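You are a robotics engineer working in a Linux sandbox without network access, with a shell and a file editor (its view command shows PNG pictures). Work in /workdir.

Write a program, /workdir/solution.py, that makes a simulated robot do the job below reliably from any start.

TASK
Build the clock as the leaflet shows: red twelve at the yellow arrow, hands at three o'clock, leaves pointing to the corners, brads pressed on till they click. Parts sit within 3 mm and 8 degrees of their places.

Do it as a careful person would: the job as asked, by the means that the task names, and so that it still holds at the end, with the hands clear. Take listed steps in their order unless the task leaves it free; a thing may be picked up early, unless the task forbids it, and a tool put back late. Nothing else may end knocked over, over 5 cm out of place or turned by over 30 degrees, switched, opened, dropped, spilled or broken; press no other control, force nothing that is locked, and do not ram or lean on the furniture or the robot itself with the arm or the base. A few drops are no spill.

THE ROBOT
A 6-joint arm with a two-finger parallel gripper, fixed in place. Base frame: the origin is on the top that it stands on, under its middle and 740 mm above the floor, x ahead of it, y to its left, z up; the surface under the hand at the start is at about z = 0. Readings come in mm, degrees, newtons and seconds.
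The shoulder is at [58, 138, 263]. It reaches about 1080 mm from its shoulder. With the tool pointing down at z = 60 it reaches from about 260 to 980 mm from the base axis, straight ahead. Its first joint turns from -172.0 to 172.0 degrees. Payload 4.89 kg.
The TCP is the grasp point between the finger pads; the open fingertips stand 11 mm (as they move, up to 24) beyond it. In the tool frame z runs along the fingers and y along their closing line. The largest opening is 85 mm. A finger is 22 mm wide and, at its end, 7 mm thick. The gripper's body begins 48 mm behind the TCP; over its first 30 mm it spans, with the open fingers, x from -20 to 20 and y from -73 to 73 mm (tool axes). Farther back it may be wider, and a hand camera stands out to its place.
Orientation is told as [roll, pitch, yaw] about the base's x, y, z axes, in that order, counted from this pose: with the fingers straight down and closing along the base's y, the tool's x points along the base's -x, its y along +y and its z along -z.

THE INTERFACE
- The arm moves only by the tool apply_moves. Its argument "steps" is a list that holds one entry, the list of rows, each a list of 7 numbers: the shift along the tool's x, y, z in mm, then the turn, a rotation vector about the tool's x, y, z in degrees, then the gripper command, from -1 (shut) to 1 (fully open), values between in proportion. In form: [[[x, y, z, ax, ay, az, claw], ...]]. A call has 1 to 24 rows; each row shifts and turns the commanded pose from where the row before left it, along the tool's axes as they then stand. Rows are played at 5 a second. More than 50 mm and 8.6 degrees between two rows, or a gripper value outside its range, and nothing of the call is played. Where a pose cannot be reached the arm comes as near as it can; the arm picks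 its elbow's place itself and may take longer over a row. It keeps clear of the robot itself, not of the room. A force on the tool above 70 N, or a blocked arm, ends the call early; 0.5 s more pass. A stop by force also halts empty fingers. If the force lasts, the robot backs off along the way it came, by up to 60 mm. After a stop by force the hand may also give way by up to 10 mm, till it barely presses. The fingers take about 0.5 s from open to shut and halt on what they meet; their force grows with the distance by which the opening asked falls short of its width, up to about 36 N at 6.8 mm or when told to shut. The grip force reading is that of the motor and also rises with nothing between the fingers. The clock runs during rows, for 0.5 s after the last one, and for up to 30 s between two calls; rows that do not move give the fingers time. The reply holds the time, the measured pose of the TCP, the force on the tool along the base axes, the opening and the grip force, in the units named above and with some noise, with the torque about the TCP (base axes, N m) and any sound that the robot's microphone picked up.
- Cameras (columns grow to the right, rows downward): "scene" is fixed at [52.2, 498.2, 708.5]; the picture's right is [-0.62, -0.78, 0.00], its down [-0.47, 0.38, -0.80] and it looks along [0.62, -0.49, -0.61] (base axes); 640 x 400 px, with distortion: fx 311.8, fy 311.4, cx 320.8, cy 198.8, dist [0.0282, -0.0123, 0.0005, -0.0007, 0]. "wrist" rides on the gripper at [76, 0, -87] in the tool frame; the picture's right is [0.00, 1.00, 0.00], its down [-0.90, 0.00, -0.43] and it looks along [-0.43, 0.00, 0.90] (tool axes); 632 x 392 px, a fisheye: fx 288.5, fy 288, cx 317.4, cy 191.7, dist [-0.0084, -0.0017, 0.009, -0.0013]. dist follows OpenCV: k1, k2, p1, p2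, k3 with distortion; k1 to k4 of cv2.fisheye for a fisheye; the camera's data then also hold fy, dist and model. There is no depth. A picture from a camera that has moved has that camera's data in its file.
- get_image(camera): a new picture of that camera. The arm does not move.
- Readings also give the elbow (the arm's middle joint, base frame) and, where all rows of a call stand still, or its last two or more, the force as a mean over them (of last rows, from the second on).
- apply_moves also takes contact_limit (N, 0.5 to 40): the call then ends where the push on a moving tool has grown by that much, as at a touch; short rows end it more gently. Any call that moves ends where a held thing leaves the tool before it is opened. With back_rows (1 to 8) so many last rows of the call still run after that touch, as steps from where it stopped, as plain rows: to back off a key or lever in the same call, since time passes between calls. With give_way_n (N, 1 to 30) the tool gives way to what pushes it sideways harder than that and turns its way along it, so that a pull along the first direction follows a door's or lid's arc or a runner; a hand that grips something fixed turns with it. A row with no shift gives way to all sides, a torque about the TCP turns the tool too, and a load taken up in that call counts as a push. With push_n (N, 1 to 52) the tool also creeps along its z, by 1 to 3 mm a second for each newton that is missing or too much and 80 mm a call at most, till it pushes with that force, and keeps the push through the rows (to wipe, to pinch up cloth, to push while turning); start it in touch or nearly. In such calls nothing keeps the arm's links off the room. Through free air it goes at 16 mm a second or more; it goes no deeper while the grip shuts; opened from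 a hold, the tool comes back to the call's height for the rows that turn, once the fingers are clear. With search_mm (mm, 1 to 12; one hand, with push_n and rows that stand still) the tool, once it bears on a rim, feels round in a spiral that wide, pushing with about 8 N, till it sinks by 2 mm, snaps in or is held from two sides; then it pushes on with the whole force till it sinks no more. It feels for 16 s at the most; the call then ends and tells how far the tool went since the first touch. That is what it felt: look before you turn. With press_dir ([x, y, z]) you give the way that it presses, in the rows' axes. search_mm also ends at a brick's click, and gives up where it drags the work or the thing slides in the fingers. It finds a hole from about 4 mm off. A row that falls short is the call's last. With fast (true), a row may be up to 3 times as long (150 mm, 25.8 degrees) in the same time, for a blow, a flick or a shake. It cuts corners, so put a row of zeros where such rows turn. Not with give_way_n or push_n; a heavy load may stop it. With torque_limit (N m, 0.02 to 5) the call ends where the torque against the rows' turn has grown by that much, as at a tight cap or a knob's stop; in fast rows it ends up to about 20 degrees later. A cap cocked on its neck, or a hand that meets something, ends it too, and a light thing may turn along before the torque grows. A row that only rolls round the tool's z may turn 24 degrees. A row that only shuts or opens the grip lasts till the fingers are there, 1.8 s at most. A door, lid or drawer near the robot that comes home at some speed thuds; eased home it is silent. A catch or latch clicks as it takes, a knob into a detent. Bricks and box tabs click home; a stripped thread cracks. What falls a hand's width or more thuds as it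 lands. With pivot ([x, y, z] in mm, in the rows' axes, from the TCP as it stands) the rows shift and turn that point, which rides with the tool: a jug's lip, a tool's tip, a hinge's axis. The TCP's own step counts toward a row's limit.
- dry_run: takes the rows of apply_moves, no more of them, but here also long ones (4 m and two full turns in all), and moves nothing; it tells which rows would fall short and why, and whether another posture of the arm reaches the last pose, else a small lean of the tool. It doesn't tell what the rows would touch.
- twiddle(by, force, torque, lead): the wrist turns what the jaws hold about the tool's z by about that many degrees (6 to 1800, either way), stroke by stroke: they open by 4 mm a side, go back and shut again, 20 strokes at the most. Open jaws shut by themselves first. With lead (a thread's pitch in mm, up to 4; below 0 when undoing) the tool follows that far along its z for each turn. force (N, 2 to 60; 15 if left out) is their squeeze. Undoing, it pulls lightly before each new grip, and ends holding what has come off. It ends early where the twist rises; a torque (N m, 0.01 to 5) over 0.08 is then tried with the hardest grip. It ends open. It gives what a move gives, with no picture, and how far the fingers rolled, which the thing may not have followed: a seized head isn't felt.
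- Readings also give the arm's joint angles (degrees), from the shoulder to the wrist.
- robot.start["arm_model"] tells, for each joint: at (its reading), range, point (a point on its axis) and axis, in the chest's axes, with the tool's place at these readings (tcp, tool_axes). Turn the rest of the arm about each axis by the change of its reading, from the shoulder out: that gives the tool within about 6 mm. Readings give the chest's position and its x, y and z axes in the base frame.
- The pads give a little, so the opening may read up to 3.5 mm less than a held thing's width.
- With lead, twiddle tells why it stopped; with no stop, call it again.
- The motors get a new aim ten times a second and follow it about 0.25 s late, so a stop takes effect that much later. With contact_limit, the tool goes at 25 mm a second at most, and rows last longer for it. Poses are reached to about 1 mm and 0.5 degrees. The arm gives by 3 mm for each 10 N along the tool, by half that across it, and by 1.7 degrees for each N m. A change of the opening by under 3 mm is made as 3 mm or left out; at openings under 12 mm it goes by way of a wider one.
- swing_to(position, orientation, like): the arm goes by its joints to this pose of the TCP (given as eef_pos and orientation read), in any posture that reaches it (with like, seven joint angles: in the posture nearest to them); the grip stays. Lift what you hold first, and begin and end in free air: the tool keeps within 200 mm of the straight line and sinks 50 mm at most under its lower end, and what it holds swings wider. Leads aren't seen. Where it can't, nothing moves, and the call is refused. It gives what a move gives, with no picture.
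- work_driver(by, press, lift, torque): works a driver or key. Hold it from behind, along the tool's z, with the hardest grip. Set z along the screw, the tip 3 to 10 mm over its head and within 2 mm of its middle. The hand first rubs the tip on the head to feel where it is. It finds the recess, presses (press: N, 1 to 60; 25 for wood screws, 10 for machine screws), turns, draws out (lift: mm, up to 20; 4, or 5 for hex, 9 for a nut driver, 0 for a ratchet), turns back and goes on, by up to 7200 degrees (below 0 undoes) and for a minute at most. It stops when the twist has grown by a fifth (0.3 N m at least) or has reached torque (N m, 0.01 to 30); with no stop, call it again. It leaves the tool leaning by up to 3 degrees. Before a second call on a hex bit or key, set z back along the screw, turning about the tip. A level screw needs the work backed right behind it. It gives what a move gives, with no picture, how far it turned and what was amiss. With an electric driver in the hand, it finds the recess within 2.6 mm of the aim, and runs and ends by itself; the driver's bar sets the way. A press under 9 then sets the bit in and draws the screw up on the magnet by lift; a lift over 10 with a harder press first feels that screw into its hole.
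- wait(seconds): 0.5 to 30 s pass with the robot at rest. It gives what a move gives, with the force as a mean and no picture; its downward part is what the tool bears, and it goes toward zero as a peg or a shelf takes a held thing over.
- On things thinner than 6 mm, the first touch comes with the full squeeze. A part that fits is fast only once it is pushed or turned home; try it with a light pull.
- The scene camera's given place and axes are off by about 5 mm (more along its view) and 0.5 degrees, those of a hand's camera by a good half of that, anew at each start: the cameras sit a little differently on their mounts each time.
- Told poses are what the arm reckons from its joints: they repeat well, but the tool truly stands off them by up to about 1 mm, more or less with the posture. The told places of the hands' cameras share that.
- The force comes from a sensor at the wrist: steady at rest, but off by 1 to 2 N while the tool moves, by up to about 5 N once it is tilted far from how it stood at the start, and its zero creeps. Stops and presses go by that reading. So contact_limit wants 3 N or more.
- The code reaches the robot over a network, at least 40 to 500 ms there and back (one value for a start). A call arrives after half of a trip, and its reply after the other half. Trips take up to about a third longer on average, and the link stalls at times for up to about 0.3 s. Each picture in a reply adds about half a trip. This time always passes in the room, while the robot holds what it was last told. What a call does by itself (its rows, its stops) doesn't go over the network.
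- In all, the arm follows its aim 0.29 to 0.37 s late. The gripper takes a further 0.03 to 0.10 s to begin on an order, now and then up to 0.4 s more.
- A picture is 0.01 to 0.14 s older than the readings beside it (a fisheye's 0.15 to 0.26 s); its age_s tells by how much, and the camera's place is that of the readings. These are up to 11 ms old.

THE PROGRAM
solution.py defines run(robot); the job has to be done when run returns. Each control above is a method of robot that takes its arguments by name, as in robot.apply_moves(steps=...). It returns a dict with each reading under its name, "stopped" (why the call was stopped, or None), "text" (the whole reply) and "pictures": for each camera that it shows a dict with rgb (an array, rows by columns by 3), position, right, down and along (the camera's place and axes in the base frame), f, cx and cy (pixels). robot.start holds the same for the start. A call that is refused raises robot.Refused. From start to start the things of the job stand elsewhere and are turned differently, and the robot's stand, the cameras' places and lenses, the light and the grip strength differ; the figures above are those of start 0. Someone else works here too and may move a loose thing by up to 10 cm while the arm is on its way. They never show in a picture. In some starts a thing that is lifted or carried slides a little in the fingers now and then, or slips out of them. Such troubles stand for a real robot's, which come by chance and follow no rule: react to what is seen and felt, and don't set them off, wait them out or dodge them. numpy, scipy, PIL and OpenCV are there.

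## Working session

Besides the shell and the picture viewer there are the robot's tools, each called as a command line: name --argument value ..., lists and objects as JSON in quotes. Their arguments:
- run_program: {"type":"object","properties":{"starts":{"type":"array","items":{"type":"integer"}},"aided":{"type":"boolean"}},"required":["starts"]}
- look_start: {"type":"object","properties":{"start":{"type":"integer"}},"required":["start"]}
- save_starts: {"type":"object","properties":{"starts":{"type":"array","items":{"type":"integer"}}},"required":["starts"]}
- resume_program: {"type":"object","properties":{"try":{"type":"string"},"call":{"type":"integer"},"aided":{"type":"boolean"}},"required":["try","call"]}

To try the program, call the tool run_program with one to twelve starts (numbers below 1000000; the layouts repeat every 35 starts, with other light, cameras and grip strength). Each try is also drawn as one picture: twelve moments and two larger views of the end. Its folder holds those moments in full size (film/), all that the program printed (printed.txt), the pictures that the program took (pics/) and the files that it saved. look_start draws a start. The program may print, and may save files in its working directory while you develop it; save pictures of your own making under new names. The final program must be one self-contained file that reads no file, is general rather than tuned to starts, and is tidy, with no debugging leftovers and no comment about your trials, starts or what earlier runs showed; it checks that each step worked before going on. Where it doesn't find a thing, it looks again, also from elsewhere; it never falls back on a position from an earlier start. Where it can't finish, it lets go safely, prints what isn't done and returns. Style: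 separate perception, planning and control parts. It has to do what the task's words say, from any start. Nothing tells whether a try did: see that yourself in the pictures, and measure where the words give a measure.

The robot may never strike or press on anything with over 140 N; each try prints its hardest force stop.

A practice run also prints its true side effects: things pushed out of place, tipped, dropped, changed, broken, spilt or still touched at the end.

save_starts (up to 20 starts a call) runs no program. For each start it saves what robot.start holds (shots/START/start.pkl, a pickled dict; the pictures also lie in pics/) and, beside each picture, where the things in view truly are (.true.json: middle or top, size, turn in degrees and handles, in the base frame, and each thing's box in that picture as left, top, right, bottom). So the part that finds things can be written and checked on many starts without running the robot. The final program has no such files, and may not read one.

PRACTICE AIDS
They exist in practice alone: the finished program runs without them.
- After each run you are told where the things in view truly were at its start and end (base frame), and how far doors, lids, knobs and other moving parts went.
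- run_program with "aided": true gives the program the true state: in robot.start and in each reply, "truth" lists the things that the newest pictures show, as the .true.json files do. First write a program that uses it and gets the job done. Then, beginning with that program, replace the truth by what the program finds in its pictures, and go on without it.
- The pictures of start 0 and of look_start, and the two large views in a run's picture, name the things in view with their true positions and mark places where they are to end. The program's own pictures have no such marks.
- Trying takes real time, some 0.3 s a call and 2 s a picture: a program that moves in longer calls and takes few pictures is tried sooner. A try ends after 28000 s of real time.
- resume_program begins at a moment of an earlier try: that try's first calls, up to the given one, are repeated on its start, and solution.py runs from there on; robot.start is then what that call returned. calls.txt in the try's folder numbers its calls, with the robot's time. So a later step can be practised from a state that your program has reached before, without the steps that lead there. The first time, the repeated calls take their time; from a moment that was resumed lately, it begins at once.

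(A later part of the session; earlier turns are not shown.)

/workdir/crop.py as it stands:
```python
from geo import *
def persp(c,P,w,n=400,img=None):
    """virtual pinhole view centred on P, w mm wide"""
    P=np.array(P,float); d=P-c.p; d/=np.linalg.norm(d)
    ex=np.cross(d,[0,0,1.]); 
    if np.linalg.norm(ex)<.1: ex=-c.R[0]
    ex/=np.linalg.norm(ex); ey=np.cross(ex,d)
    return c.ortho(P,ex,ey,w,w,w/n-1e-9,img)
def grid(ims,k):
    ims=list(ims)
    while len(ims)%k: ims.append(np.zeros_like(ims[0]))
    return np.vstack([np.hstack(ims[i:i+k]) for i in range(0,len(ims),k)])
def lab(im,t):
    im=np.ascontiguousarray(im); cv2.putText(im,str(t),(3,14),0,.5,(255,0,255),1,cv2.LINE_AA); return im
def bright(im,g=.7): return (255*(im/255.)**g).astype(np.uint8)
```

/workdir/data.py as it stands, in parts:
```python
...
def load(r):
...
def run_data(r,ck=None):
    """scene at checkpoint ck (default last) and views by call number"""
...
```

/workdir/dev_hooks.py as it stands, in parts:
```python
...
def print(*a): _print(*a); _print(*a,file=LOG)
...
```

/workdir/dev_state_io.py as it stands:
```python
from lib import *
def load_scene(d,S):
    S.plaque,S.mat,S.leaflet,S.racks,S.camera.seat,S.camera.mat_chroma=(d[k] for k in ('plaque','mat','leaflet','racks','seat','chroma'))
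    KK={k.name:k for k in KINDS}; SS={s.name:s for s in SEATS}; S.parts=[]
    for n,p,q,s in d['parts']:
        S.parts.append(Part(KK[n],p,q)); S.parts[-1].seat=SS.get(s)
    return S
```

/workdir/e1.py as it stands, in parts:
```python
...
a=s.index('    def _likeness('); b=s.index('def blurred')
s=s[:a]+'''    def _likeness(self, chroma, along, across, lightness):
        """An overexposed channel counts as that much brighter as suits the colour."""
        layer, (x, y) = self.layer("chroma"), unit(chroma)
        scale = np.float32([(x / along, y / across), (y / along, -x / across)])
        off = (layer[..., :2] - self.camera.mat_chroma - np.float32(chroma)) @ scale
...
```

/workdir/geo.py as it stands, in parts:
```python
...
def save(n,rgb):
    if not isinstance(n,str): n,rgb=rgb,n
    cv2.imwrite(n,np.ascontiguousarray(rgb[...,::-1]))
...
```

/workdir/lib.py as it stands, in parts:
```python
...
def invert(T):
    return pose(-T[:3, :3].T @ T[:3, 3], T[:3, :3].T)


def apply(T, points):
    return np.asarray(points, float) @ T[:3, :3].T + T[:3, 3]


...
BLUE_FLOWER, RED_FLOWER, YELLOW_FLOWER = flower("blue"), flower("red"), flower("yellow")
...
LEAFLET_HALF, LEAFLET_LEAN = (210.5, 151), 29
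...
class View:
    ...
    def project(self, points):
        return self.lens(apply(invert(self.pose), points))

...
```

View /workdir/v/a.png

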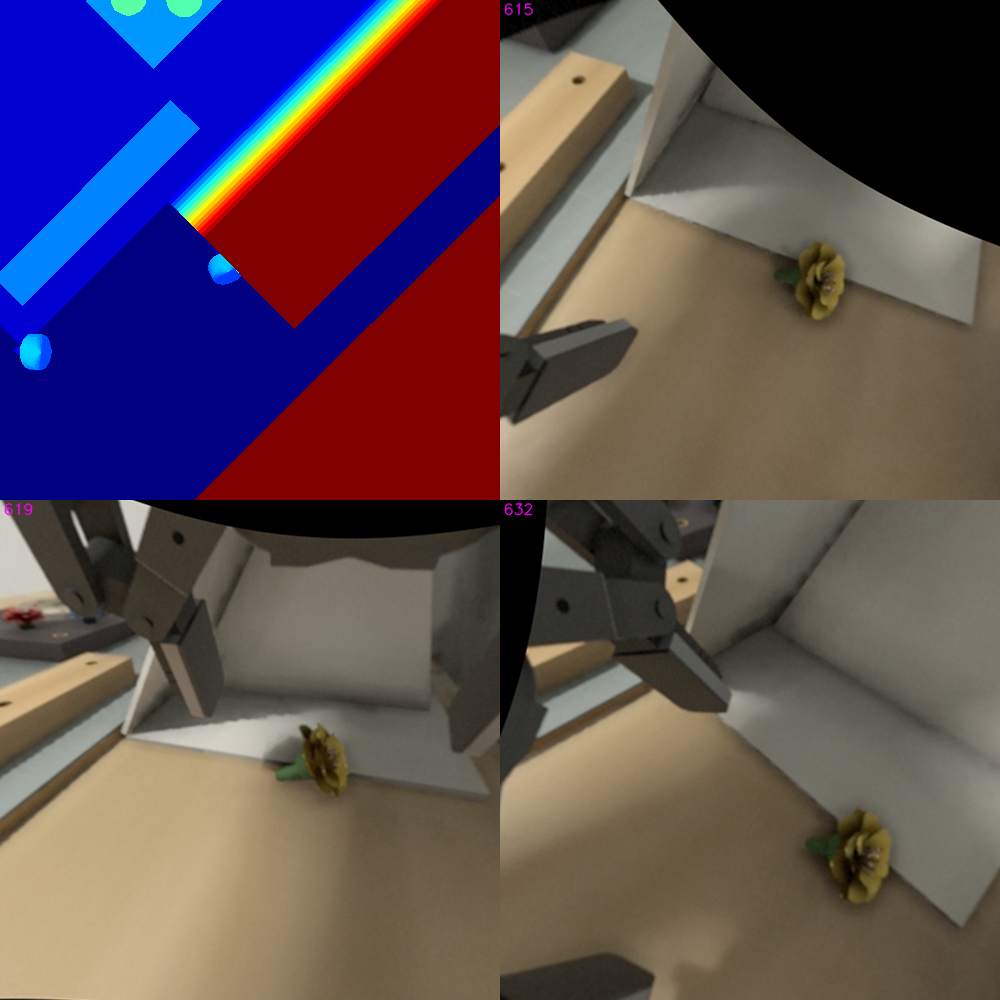

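```bash
cd /workdir && ls runs/055_start116 runs | head -150 | tr '\n' ' '; grep -n -i "yellow" runs/055_start116/log.txt | head; python3 - <<'E'
import json,glob
for s in (11,):
    for f in glob.glob(f'shots/{s}/pics/*scene*.true.json')+glob.glob(f'shots/{s}/*scene*.true.json'):
        d=json.load(open(f))
        for t in (d if isinstance(d,list) else d.get('things',d)):
            if any(k in t['name'] for k in('yellow','leaflet','blue','red')): print(t)
E
```

```text
runs: 003_start0 004_start0 005_start0 006_start4 007_start10 007_start5 008_start0 008_start28 009_start41 009_start46 009_start50 009_start56 009_start64 009_start69 010_start41 011_start5 012_start2 013_start2 014_start2 015_start2 016_start2 017_start2 018_start2 019_start2 020_start2 021_start2 022_start2 023_start2 024_start1 024_start10 024_start3 024_start5 025_start1 026_start0 026_start1 026_start10 026_start5 027_start5 028_start5 029_start5 030_start0 031_start0 031_start2 031_start4 031_start7 031_start8 031_start9 032_start7 033_start7 034_start7 035_start7 036_start7 037_start7 038_start7 039_start7 040_start11 040_start12 040_start13 040_start14 040_start15 040_start16 041_start11 042_start13 043_start13 044_start13 045_start13 046_start15 046_start17 046_start18 046_start19 046_start20 046_start21 047_start127 048_start22 048_start23 048_start24 048_start25 048_start26 049_start27 049_start29 049_start30 049_start31 049_start32 049_start33 049_start34 049_start6 050_start63 050_start67 050_start72 050_start74 050_start76 050_start85 050_start91 050_start99 051_start35 051_start36 051_start38 051_start40 051_start42 051_start43 052_start76 053_start76 054_start105 054_start106 054_start108 054_start110 054_start112 054_start113 054_start85 054_start99 055_start108 055_start110 055_start112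 055_start114 055_start115 055_start116 055_start117 055_start118  runs/055_start116: calls.txt ck.pkl film film.png log.txt pics printed.txt solution.py 279:== #601 yellow flower t=842 cpu=147/302MB
282:yellow flower: there is no way to grip the part
283:yellow flower: there is no way to grip the part
284:yellow flower: there is no way to grip the part
285:yellow flower: there is no way to grip the part
286:yellow flower: there is no way to grip the part
287:yellow flower: there is no way to grip the part
288:yellow flower: there is no way to grip the part
289:yellow flower: there is no way to grip the part
290:yellow flower: there is no way to grip the part
{'name': 'red cast flower', 'centre': [327.0, -354.0, 10.0], 'size': [35.0, 35.0, 32.0], 'yaw': 149.0, 'tilt': 55, 'foot_top_z': [-16.0, 37.0], 'box': [247, 297, 263, 313]}
{'name': 'yellow cast flower', 'centre': [522.0, -262.0, 10.0], 'size': [35.0, 35.0, 32.0], 'yaw': 56.0, 'tilt': 55, 'foot_top_z': [-19.0, 40.0], 'box': [230, 232, 243, 243]}
{'name': 'red cast flower', 'centre': [387.0, -316.0, 16.0], 'size': [35.0, 35.0, 32.0], 'yaw': -10.0, 'tilt': 0, 'foot_top_z': [0.0, 32.0], 'box': [234, 271, 251, 285]}
{'name': 'blue cast flower', 'centre': [470.0, -131.0, 28.0], 'size': [35.0, 35.0, 32.0], 'yaw': -135.0, 'tilt': 0, 'foot_top_z': [12.0, 44.0], 'box': [168, 242, 185, 255]}
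```

```bash
cd /workdir && cat src/m_scout.py src/z_run.py dev_run.py
```

```text
# ======================================================================================
# Looking about: taking the hand camera where the scene needs it.
# ======================================================================================

class Trouble(Exception):
    """A step has not worked."""


class Scout:
    """Moves the hand about and keeps the scene up to date."""

    # Spots on and round the mat that are looked at, in a first and in a second round.
    SURVEYS = ([(x, -100) for x in (300, 120, -120, -330)]
               + [(x, 40) for x in (-420, -270, -120, 120, 270, 420)]
               + [(x, 185) for x in (420, 290, 150, 0, -150, -290, -420)],
               [(x, -200) for x in (-480, -320, -160, 0, 160, 320, 480)]
               + [(x, -30) for x in (490, 350, 200, 0, -200, -350, -490)]
               + [(x, 120) for x in (-490, -350, -210, -70, 70, 210, 350, 490)]
               + [(x, 260) for x in (430, 280, -280, -430)])

    def __init__(self, arm, planner, scene):
        self.arm, self.planner, self.scene = arm, planner, scene
        self.upright = []    # the parts that the first survey has measured well enough

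    def picture(self):
        return self.arm.picture(self.scene.camera)

    def way_to(self, goal, space, opening, gap=12, load=np.zeros((0, 3))):
        """A free way for the tool that the robot can follow, or None."""
        ways = self.planner.routes(self.arm.tool, goal, space, opening, gap, load)
        return first(filter(self.arm.can_follow, itertools.islice(ways, 12)))

    def travel(self, goal, space, *room):
        """Takes the tool to the goal; False if there is no way or it is cut short."""
        way = self.way_to(goal, space, self.arm.opening, *room)
        return way is not None and self.arm.move(way)

    def reaches(self, tool, space, opening):
        """Whether the robot itself finds a pose in reach; if not, the planner shuns it from now on."""
        if self.planner.is_barred(tool[None])[0]:
            return False
        way = self.way_to(shifted(tool, 30 * Z), space, opening, 5)
        if way is None or self.arm.can_follow([*way, tool]):
            return True
        note("barred", tool[:3, 3], angle(tool[:3, 2], -Z))
        self.planner.barred.append(tool)
        return False

    def set_opening(self, opening, space):
        """Opens or shuts the empty jaws, first rising clear of what they would sweep over."""
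        low, high = sorted([opening, self.arm.opening])
        if high - low > 2:
            swept = np.vstack([pad_points(low, (high - low) / 2), hand_points(high)])
            lack = 6 - space.clearance(self.arm.tool[None], swept, 3)[0]
            if 0 < lack < 100:
                self.arm.lift(lack + 1)
            self.arm.set_opening(opening)

    def look_at(self, target, reach, space, gap=14, wish=None, unlike=()):
        """A list with a picture of the target from about that far, or an empty one."""
        self.set_opening(WIDEST, space)
        places = self.planner.viewpoint(target, reach, space, self.arm.opening, gap, self.arm.tool,
                                        wish, unlike)
        for place in itertools.islice(places, 6):
            if self.travel(place, space, gap):
                return [self.picture()]
        return []

    def look_round(self, target, reach, gap=14):
        """Pictures of the target from two sides."""
        space = map_of(self.scene)
        views = self.look_at(target, reach, space, gap)
        return views + self.look_at(target, reach, space, gap, None, [target - v.eye for v in views])

    def look_all_round(self, target, reach):
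        """Pictures of the target from four sides."""
        space = map_of(self.scene)
        return [view for side in (X, Y, -X, -Y)
                for view in self.look_at(target, reach, space, wish=0.8 * side - Z)]

    def overview(self, swing=0):
        """Pictures of the whole table from high up."""
        self.arm.move([shifted(self.arm.tool, (335 - self.arm.tool[2, 3]) * Z)])
        base, space, views = self.planner.kinematics.points[0] * (1, 1, 0), map_of(self.scene), []
        for bearing in np.add((30, -10, -50), swing):
            if self.travel(tool_pose(base + turn(Z, bearing) @ X * 420 + 335 * Z, bearing), space):
                views.append(self.picture())
        return views

    def circle_plaque(self):
        """Close pictures of the plaque from all round."""
        space, middle, views = map_of(self.scene), self.scene.plaque[:3, 3], []
        for yaw, back, tilt in ((-120, 87, 0), (-90, 122, 25), (-40, 122, 0), (0, 122, 30),
                                (40, 87, 0), (90, 122, 25), (120, 87, 0)):
            yaw += heading(middle)
            direction = turn(Z, yaw) @ turn(Y, -tilt) @ -Z
            if self.travel(tool_pose(middle - back * direction, yaw, direction), space, 25):
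                views.append(self.picture())
        return views

    def find_workplace(self):
        """Finds the plaque and the mat, calibrates the camera on the plaque, and finds the parts."""
        scene = self.scene
        for swing in (0, 8, -12, 18):
            views = self.overview(swing)
            if scene.find_plaque(views) and (scene.mat is not None or scene.find_mat(views)):
                close = self.circle_plaque()
                if scene.calibrate(close):
                    break
            scene.plaque = None
        else:
            raise Trouble("the plaque on its mat could not be found and measured")
        views = self.survey(self.SURVEYS[0])
        scene.find_racks(views + close)
        self.gather(views)
        self.upright = [part for part in scene.parts if part.tilt < 0.1 and part.kind is not SPRIG]

    def survey(self, spots):
        space, mat = map_of(self.scene), self.scene.mat
        return [view for spot in spots for view in self.look_at(
            apply(mat, (*spot, 2)), 235, space, 30, -Z + 0.15 * mat[:3, 1])]

    def gather(self, views):
        """Finds the missing parts in the pictures, and takes a closer look at doubtful ones."""
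        scene = self.scene
        for part in scene.find_parts(scene.missing(), views):
            if part.kind in scene.missing() and not claimed(part.middle, scene.parts):
                scene.parts.append(part)
                self.inspect(part)

    def inspect(self, part, reach=8):
        """Measures a part afresh from close by; if it isn't there, it is struck off the scene.

        Which way up a brad lies shows only from all sides."""
        look = self.look_all_round if part.kind is BRAD else self.look_round
        views = look(part.middle, 135 + part.kind.radius / 2)
        seen = self.scene.refit(part, views, reach)
        found = seen is not None and seen.quality > LIKELY
        if found:
            part.doubted &= distance(part.pose, seen.pose) < 4
            part.pose, part.quality, part.close_views = seen.pose, seen.quality, views
        else:
            self.scene.parts.remove(part)
        return found

    def review(self, part):
        """Finds a part again that may have rolled or been pushed a little way."""
        if not self.inspect(part, 18):
            self.search_near(part.middle)

    def find_plaque_again(self):
        for swing in (0, 15):
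            if self.scene.find_plaque(self.overview(swing)):
                break

    def search_near(self, point):
        """Looks for missing parts round a point."""
        self.gather(self.look_round(np.array([*point[:2], MAT_TOP]), 230, 35))

    def look_into(self, seat):
        """Looks whether a missing part has dropped into its seat."""
        part = Part(seat.kind, self.scene.plaque @ seat.pose, 0)
        views = self.look_round(part.middle, 135 + part.kind.radius / 2)
        part = self.scene.on_seat(part, seat, views)
        if part.quality > SURE:
            part.close_views = views
            self.scene.parts.append(part)

    def find(self, seat):
        """A loose part for the seat, measured well enough to plan a grasp, or None.

        One that is in the seat's way comes first, and one that has given trouble last."""
        scene, kind, surveys = self.scene, seat.kind, list(self.SURVEYS)
        place = (scene.plaque @ seat.pose)[:3, 3]
        while True:
            loose = [part for part in scene.parts if part.kind is kind and part.seat is None]
            if loose:
                part = min(loose, key=lambda part: (
                    not part.covers(place, 20), part.troubles // 2,
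                    -scene.floor_at(part.middle)[0], part.tilt))
                if part.close_views or part in self.upright or self.inspect(part):
                    return part
                self.search_near(part.middle)
            elif surveys:
                self.gather(self.survey(surveys.pop(0)))
                if surveys and all(part.kind is not kind or part.seat for part in scene.parts):
                    self.look_into(seat)
            else:
                return None
def run(robot):
    scout = Scout(Arm(robot), Planner(Kinematics(robot.start)), Scene())
    builder = Builder(scout)
    try:
        scout.find_workplace()
        builder.build()
        print("The clock is built.")
    except (Trouble, robot.Refused) as trouble:
        left = ", ".join(seat.name for seat in builder.vacant()) or "nothing"
        print(f"Not finished: {trouble}. Still to be put in place: {left}.")
    builder.withdraw()
_fill,_audit=Builder.fill,Builder.audit
def fill(self,seat):
    self.arm.play(self.arm.still(1)); checkpoint(seat.name,self.scene,self.arm); return _fill(self,seat)
def audit(self):
    self.arm.play(self.arm.still(1)); checkpoint('audit',self.scene,self.arm); r=_audit(self)
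    if r: print('audit',[p.seat.name for p in r])
    return r
Builder.fill,Builder.audit=fill,audit
def run(robot):
    robot,arm,P,S=setup(robot); scout=Scout(arm,P,S); B=Builder(scout)
    try:
        if S.plaque is None: scout.find_workplace()
        B.build(); print('BUILT')
    except Trouble as t: print('FAILED',t)
    finally:
        arm.play(arm.still(1)); checkpoint('end',S,arm)
    B.withdraw()
```

```bash
cd /workdir && grep -n "yellow flower" -A12 runs/040_start11/log.txt | cut -c1-200 | head -30; echo; cat runs/041_start11/log.txt | cut -c1-200 | head -40; cat src/b_hand.py; grep -n "def flower" -A45 src/c_parts.py; grep -n "class Handle" -A60 src/c_parts.py
```

```text
278:== #483 yellow flower t=787 cpu=81
279:yellow flower: there is no way to grip the part
280:yellow flower: there is no way to grip the part
281:yellow flower: there is no way to grip the part
282:yellow flower: there is no way to grip the part
283:yellow flower: there is no way to grip the part
284:yellow flower: there is no way to grip the part
285:yellow flower: there is no way to grip the part
286:yellow flower: there is no way to grip the part
287:yellow flower: there is no way to grip the part
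288:yellow flower: there is no way to grip the part
289:yellow flower: there is no way to grip the part
290:yellow flower: there is no way to grip the part
291:yellow flower: there is no way to grip the part
292:yellow flower: there is no way to grip the part
293:yellow flower: there is no way to grip the part
294:yellow flower: there is no way to grip the part
295:FAILED the yellow flower could not be put in place
296-== #587 end t=915 cpu=101

== #484 yellow flower t=788 cpu=1
    497 shove [ 494.52 -254.84   23.55] [ 518.02 -295.54   23.55] [ 518.8 -295.5   23.7]
    512 shove [ 515.13 -267.06   23.42] [ 542.13 -313.82   23.42] [ 542.1 -314.    23.8]
    522 take yellow flower [ 569.24 -334.94   17.21] 178.95 w 35 5.5 tilt 37.03 60.0 tip [-7.54  0.    9.61] short 0.0
    527 measure 1.31 [-0.05  0.02  0.46] 0.2
    527 gap -0.58
    527 measured [0.01 0.01 0.48] [-0.04  0.2   0.03] T:[-0.3 -0.1  0.3] yaw+0.0 tilt 180/179
    530 grip 34.8 22.1 [0.2  0.09 0.3 ]
    535 set down [653.66 235.88  24.34] 84.3
    544 take yellow flower [661.39 234.03  16.79] 52.54 w 35 5.5 tilt 17.03 35.94 tip [-3.23  0.    7.55] short 0.0
    549 measure 1.2 [ 0.09  0.06 -0.1 ] 1.21
    549 gap -1.7
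    549 measured [-0.27  0.22 -0.27] [ 0.47 -1.07  0.34] T:[ 0.  -0.1  1. ] yaw+0.0 tilt 54/54
    551 grip 34.8 21.3 [-0.35 -0.52  0.15]
    555 plaque 0.86 [-0.11 -0.35 -0.27]
    558 plaque 0.85 [-0.02  0.26  0.21]
    558 before T:[ 0.4  0.5 -0.4] yaw+0.0 tilt 2/0
    558 in hand 0.61 0.61 [-0.02  0.02  0.  ] 0.0 [-0.08  0.02  0.48] [-0.    0.27  0.  ]
    558 after  T:[ 0.3  0.5 -0.5] yaw+0.0 tilt 2/0
    560 above [-0.45 -0.37]
    561 height 1.87 1.6 [ 0.4 -0.3  0.4]
    564 plaque 0.85 [ 0.21  0.01 -0.17]
    564 on seat 1.27 [0.3  0.04 2.27] [  0.08  -0.01 120.01]
    564 seated T:[-0.3  0.1 -2.2] yaw+0.0 tilt 0/0 T:[-0.   0.1  0.1] yaw+0.0 tilt 0/0
== #565 lower red flower t=965 cpu=22
    572 take red flower [ 325.96 -353.59    8.42] 60.53 w 35 5.5 tilt 13.12 48.05 tip [3.23 0.87 8.99] short 0.11
    576 measure 1.08 [0.19 0.13 0.02] 1.78
    576 gap -4.06
    576 measured [ 0.79  0.02 -0.23] [-0.25  1.74  0.27] T:[-0.8 -0.4  0.4] yaw+0.0 tilt 55/62
    579 grip 34.8 21.4 [-0.49  0.09 -0.38]
    584 plaque 0.6 [-0.44  0.19 -0.13]
    587 before T:[ 1.5  0.4 -0.3] yaw+0.0 tilt 8/0
    587 in hand 0.45 0.51 [-0.    0.1  -1.76] -0.0 [ 2.87  0.09 -1.23] [ -0.01 -10.39   0.06]
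    587 stem 0.97 [0.52 0.8  1.72]
    587 after  T:[ 1.8 -0.5 -0.7] yaw+0.0 tilt 8/0
    590 above [ 0.84 -0.09]
    591 height 1.9 1.6 [-0.9  0.4  1. ]
    594 plaque 0.48 [-0.61  0.76  0.29]
    594 on seat 0.93 [-0.29 -0.3  -0.53] [ 0.07  0.02 75.17]
    594 seated T:[-0.4 -0.8  0.6] yaw+0.0 tilt 0/0 T:[-0.7 -1.1  0.1] yaw+0.0 tilt 0/0
# ======================================================================================
# The robot's hand and stand.
# ======================================================================================

WIDEST = 85.0
CAMERA_PLACE = np.array([76.0, 0.0, -87.0])
HAND_BODY = [((-20, -73, -95), (20, 73, -48)), ((-56, -42, -160), (42, 42, -88)),
             ((42, -20, -125), (100, 20, -78))]
STAND_PLATE = np.array([(-112, -218, 70), (150, 152, 101)])


def fingertip(opening):
    """How far the fingertips stand beyond the TCP."""
    return np.interp(opening, [0, 15, 30, 43, 60, 72, 85], [24, 24.2, 23.3, 21.8, 18.8, 15.6, 11])


def both_sides(low, high):
    return [(low, high), ((low[0], -high[1], low[2]), (high[0], -low[1], high[2]))]


def finger_links(opening):
    half, tip = opening / 2, fingertip(opening)
    return (both_sides((-14, half, tip - 58), (14, half + 28, tip - 38))
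            + both_sides((-20, half, tip - 75), (20, min(73, half + 48), tip - 52)))


def hand_boxes(opening):
    """What the hand covers in its own camera's picture."""
    half, tip = opening / 2, fingertip(opening)
    return (both_sides((-11.5, half - 0.5, tip - 38), (11.5, half + 9, tip + 0.8))
            + both_sides((-20, half - 2, -90), (20, half + 42, tip - 33))
            + [((-22, -40, -100), (24, 40, -46))])


def hand_triangles(opening):
    return np.concatenate([box(*part) for part in hand_boxes(opening)])


def stand_triangles(cut_back=0):
    """The plate that the arm stands on, its shoulder and the camera mast."""
    return np.concatenate([box(STAND_PLATE[0] * (1, 1, 0), STAND_PLATE[1] - cut_back * X),
                           lathe([(70, 0), (70, 330), (0, 330)], at=(60, 0, 0)),
                           lathe([(52, 0), (52, 900), (0, 900)], at=(-100, -165, 0))])
97:def flower(colour):
98-    head = lathe([(0, 6.2), (8.5, 6.2), (17.8, 10.7), (17.8, 11.7), (16, 15.2), (2.5, 19.5),
99-                  (0, 19.5)], 21)
100-    return Kind(f"{colour} flower",
101-                [(colour, head), ("green", stem()), ("green", rod(6, 0.5, 6.2, 16))],
102-                [Handle(35, [(0, 6, 18)])], [stem(), rod(6, 0, 6, 12), rod(17.5, 6, 18)],
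103-                (0, 0, 8), slack=1.0, lying_tilt=54)
104-
105-
106-def sprig():
107-    def blade(direction, length, half_width, heights):
108-        along = np.array([0.2, 0.4, 0.6, 0.8, 1, 0.8, 0.6, 0.4, 0.2])
109-        across = np.array([0.45, 0.66, 1, 0.85, 0, -0.85, -1, -0.66, -0.45])
110-        arch = np.polyval(np.polyfit((0.2, 0.6, 1), heights, 2), along)
111-        corners = np.stack([half_width * across, length * along, arch], axis=1)
112-        return "green", sheet(corners) @ turn(Z, direction).T
113-
114-    def span(side):
115-        """The grip from the back of the hub to the rim of the fan."""
116-        across, along, _ = turn(Z, -side) @ fan
117-        return Handle(along + 26, [(0, 0, 9.5), (across, 4, 12)], [side], (along + 6) / 2,
118-                      6 + (side / 40) ** 2)
119-
120-    hub, fan = lathe([(0, 0), (8, 0), (8, 11), (0, 14)]), np.array([0, 19, 0])
121-    blades = [blade(-1.5, 36, 6.55, (7, 9, 7)), blade(31.5, 28, 7, (6, 7.5, 8)),
122-              blade(-34.5, 28, 7, (6, 7.5, 8))]
123-    return Kind("leaf sprig", [("green", hub), ("green", stem()), *blades],
124-                [Handle(16, [(0, 0, 13)]), *map(span, (-42, -28, -14, 14, 28, 42)),
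125-                 Handle(2 * STEM, [(0, -2, 2)], (0, 180), awkward=8, endways=True),
126-                 Handle(6, [(0, -11, -2)], awkward=8),
127-                 Handle(3, [(0, -27, -19)], [0], 8.5, awkward=12, endways=True)],
128-                [stem(), rod(8, 0, 14), rod(17, 7, 10, at=fan)], (0, 9, 4), is_round=False, slack=0.6,
129-                lying_tilt=90, is_soft=True, spot=12)
130-
131-
132-RING = Kind("dial ring", [("cream", tube(43.5, 62, 0, 8, 72))],
133-            [Handle(20, [(0, 0, 8)], offset=52)])
134-TWELVE = (0, 53, 8)
135-BOBBIN = Kind("bobbin", [("wood", tube(BORE, 8, 0, 13))], [Handle(16, [(0, 0, 13)])])
136-TEAL_GEAR, GOLD_GEAR = gear("teal", 16.3, 20.7, 23.8), gear("gold", 20.2, 24.6, 27.7)
137-WHITE_GEAR, ORANGE_GEAR = gear("white", 12.1, 16.7, 19.8), gear("orange", 21.1, 25.5, 28.6)
138-HOUR_HAND = clock_hand("hour hand", 34, 5.3, 23.5)
139-MINUTE_HAND = clock_hand("minute hand", 53, 3.7, 38)
140-CLOCK_HANDS = (HOUR_HAND, MINUTE_HAND)
141-DOME = lathe([(0, 7.2), (8.1, 7.2), (7.6, 9.2), (6.4, 10.8), (4.2, 11.7), (0, 12)])
142-BRAD = Kind("brad", [("silver", DOME), ("mirror", tube(3.2, 8, 0, 7.2))], [Handle(16, [(0, 0, 8)])])
38:class Handle:
39-    """Where the jaws can take a part: closing along its y turned by any of the sides, round a point
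40-    that lies the offset along that line. They bear on upright lines: (across, bottom, top).
41-
42-    A handle that is taken endways closes along the part's z instead."""
43-
44-    def __init__(self, width, lines, sides=range(0, 360, 15), offset=0.0, awkward=0.0, endways=False):
45-        self.width, self.offset, self.awkward = width, offset, awkward
46-        self.sides = spins(sides) @ pose(rotation=turn(X, 90 * endways))
47-        self.lines = [np.array([(across, offset, z) for z in np.arange(bottom + 0.25, top, 0.5)])
48-                      for across, bottom, top in lines]
49-
50-
51-class Kind:
52-    """A kind of part: the coloured pieces that one sees, and the solid that one can touch.
53-
54-    slack is how far the part's true outline may stray from that of its pieces, lying_tilt its tilt
55-    when it lies loose, and spot the radius of the patch of colour by which it is first noticed."""
56-
57-    def __init__(self, name, pieces, handles, solid=None, middle=None, is_round=True, slack=0.3,
58-                 lying_tilt=0, is_soft=False, spot=None):
59-        self.name, self.handles, self.is_round, self.slack = name, handles, is_round, slack
60-        self.lying_tilt, self.is_soft, self.spot = lying_tilt, is_soft, spot
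61-        self.colours = [colour for colour, _ in pieces]
62-        self.shape = Shape([triangles for _, triangles in pieces])
63-        self.solid = self.shape.triangles if solid is None else np.concatenate(solid)
64-        self.corners = np.unique(self.solid.reshape(-1, 3).round(2), axis=0)
65-        self.has_stem = self.corners[:, 2].min() < -1
66-        low, high = self.shape.vertices.min(axis=0), self.shape.vertices.max(axis=0)
67-        self.middle = (low + high) / 2 if middle is None else np.array(middle, float)
68-        self.radius = np.linalg.norm(self.shape.vertices - self.middle, axis=1).max()
69-
70-    def squeezes(self, width):
71-        """The openings to ask for in turn, to hold the part where it is this wide: a soft one gently."""
72-        if not self.is_soft:
73-            return [(width - 8) * (width > 22)]
74-        return width * np.array([0.91, 0.84, 0.765] if width > 30 else [0.68])
75-
76-
77-def gear(colour, inner, root, tip):
78-    pieces = [tube(inner, root, 0, 3.8, 36), lathe([(tip, 0), (tip, 3.8)], 36), tube(BORE, 7.8, 0, 12)]
79-    return Kind(f"{colour} gear", [(colour, piece) for piece in pieces],
80-                [Handle(16, [(0, 4, 12)]), Handle(2 * tip, [(0, 0, 4)], awkward=6)],
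81-                [rod(tip, 0, 4), rod(8, 0, 12)], slack=0.4, spot=tip - 1.5)
82-
83-
84-def clock_hand(name, length, half_width, widest_at):
85-    outline = [(2.25, 6), (half_width, widest_at), (0, length), (-half_width, widest_at),
86-               (-2.25, 6)]
87-    blade_in_sight = Handle(14, [(0, 0, 9)], (255, 270, 285))
88-    return Kind(name, [("black", tube(BORE, 6.85, 0, 8.7)), ("black", prism(outline, 0.5, 2.2))],
89-                [blade_in_sight, Handle(14, [(0, 0, 9)], awkward=2)], middle=(0, 0, 4.5),
90-                is_round=False, spot=7)
91-
92-
93-def stem():
94-    return lathe([(0, -STEM), (1.5, -STEM), (3, 3 - STEM), (3, 0.5)], 12)
95-
96-
97-def flower(colour):
98-    head = lathe([(0, 6.2), (8.5, 6.2), (17.8, 10.7), (17.8, 11.7), (16, 15.2), (2.5, 19.5),
```

```bash
cd /workdir && cat src/k_arm.py
```

```text
# ======================================================================================
# Control: moving the arm and the jaws.
# ======================================================================================

class Arm:
    """Plays lists of tool poses on the robot and keeps its latest readings."""

    ROWS_PER_CALL = 24
    STEP, TURN = 44.0, 7.6
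    GRAIN = np.array([1, 1, 1, 0.5, 0.5, 0.5])    # the arm moves by whole multiples of these

    def __init__(self, robot):
        self.robot = robot
        self.reply, self.clicks = robot.start, 0
        self.claw = float(np.clip(2 * robot.start["opening"] / WIDEST - 1, -1, 1))

    @property
    def tool(self):
        rotation = Rotation.from_euler("xyz", self.reply["orientation"], degrees=True)
        return pose(self.reply["eef_pos"], rotation.as_matrix() @ TOOL_DOWN)

    @property
    def opening(self):
        return self.reply["opening"]

    @property
    def force(self):
        return np.array(self.reply["force"])

    def holds(self, width):
        """Whether the jaws press on something that is at least this wide."""
        return self.opening > width and self.reply["finger_force"] > 0.8

    @property
    def stopped(self):
        return bool(self.reply["stopped"]) or any("out of reach" in key for key in self.reply)

    @property
    def jolted(self):
        """Whether the robot stopped for a thing that has only stirred in the jaws."""
        return "left the tool" in self.reply["text"] and self.holds(2)

    def row(self, start, goal):
        change = np.hstack([apply(invert(start), goal[:3, 3]), turn_between(start, goal)])
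        return (change / self.GRAIN).round() * self.GRAIN

    def subdivided(self, poses, step):
        """The way from the present pose through these, in steps that fit into one row each."""
        way = []
        for start, goal in zip([self.tool, *poses], poses):
            count = int(max(distance(start, goal) / step,
                            np.linalg.norm(turn_between(start, goal)) / self.TURN)) + 1
            way += [blend(start, goal, k / count) for k in range(1, count + 1)]
        return way

    def rows(self, way):
        rows, last = [], self.tool
        for goal in way:
            row = self.row(last, goal)
            rows.append([*row.tolist(), self.claw])
            last = last @ nudged(np.eye(4), row)
        return rows

    def still(self, count):
        return [[0.0] * 6 + [self.claw]] * count

    def play(self, rows, **options):
        """Plays the rows; False if the robot stopped on the way."""
        for k in range(0, len(rows), self.ROWS_PER_CALL):
            self.reply = self.robot.apply_moves(steps=[rows[k:k + self.ROWS_PER_CALL]], **options)
            self.clicks += any(sound in str(self.reply.get("heard")) for sound in ("snap", "click"))
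            if self.stopped:
                return False
        return True

    def can_follow(self, poses):
        """Whether the robot itself finds all of these poses in reach, one after the other."""
        poses = poses[::-(len(poses) // self.ROWS_PER_CALL + 1)][::-1]
        rows = [[*self.row(a, b).tolist(), self.claw] for a, b in zip([self.tool, *poses], poses)]
        return "would fall short" not in self.robot.dry_run(steps=[rows])

    def move(self, poses, step=STEP, rest=2, **options):
        """Moves through the poses; False if the robot is stopped on the way by more than a jolt."""
        for _ in range(8):
            way = self.subdivided(poses, step)
            if self.play(self.rows(way) + self.still(rest), **options):
                return True
            if not self.jolted:
                break
            gone = np.argmin([distance(self.tool, T) + np.linalg.norm(turn_between(self.tool, T))
                              for T in way])
            poses = way[min(gone + 1, len(way) - 1):]
        return False

    def reach(self, goal, step=STEP, **options):
        """Moves straight to the goal, and then by what is still amiss."""
        for _ in range(3):
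            if not self.move([goal], step, 1, **options):
                return False
            if (np.abs(apply(invert(self.tool), goal[:3, 3])) < 0.6).all():
                break
        return True

    def lift(self, height):
        return self.move([shifted(self.tool, height * Z)], 12, 0)

    def feel_to(self, goal, step=2.5, force=4):
        """Moves slowly to the goal; True if the tool touches something on the way."""
        return not self.move([goal], step, 0, contact_limit=force)

    def press(self, force):
        """Pushes straight down with this force."""
        down = self.tool[:3, :3].T @ -Z
        self.play(self.still(6), push_n=force, press_dir=down.tolist())

    def set_opening(self, opening):
        self.claw = float(np.clip(2 * opening / WIDEST - 1, -1, 1))
        self.play(self.still(4))

    def squeeze(self, openings):
        """Shuts the jaws to one opening after the other, and a step more if they press on nothing.

        False if what they hold keeps stirring or hardly presses back."""
        jolts = 0
        for opening in openings:
            self.set_opening(opening)
            jolts += self.jolted
        if opening > 20 and not self.holds(0):
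            self.set_opening(opening - 3)
            jolts += 1
        return jolts < 2 and self.reply["finger_force"] > 1.3

    def picture(self, camera):
        reply = self.robot.get_image(camera="wrist")
        return View(camera, reply["pictures"]["wrist"], self.tool, self.opening)
```

```bash
cd /workdir && cat > t_a.py <<'E'
import lib; lib.note=lambda *a:None
from data import *
S,V=run_data('055_start116',720)
p=[p for p in S.parts if p.kind is YELLOW_FLOWER and p.seat is None][0]
print('in leaflet',apply(invert(S.leaflet),p.middle),(invert(S.leaflet)@p.pose)[:3,2],p.tilt)
print([n for n in V.numbers if n>601])
w,l=LEAFLET_HALF; a=np.radians(LEAFLET_LEAN)
def seg(a,b): return np.linspace(a,b,60)
wire=np.vstack([seg((w,0,0),(w,2*l*np.sin(a),2*l*np.cos(a))),seg((w,0,0),(w,176,0)),seg((w-40,0,2),(w-40,176,2)),seg((w-80,0,2),(w-80,176,2)),seg((w-100,176,0),(w+100,176,0)),seg((w-100,228,0),(w+100,228,0))])
ims=[]
for n in (615,619,632,636):
    if n not in V.numbers: continue
    v=V[n]; im=cv2.resize(bright(v.rgb),None,fx=1.2,fy=1.2).copy()
    for q in v.project(apply(S.leaflet,wire))*1.2: cv2.circle(im,tuple(q.astype(int)),1,(255,0,255),-1)
    ims.append(lab(im,str(n)))
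save('v/a.png',grid(ims,2))
E
OMP_NUM_THREADS=1 python3 t_a.py
```

```text
in leaflet [222.23 149.06  14.78] [-0.22  0.75  0.63] 51.21721259716569
[615, 619, 632, 635, 638, 641, 644, 647, 650, 653, 656, 659, 662, 665, 668, 671, 674, 677, 680, 683, 686, 689, 692, 695, 698, 701, 704, 707, 710, 713, 716, 719]
```

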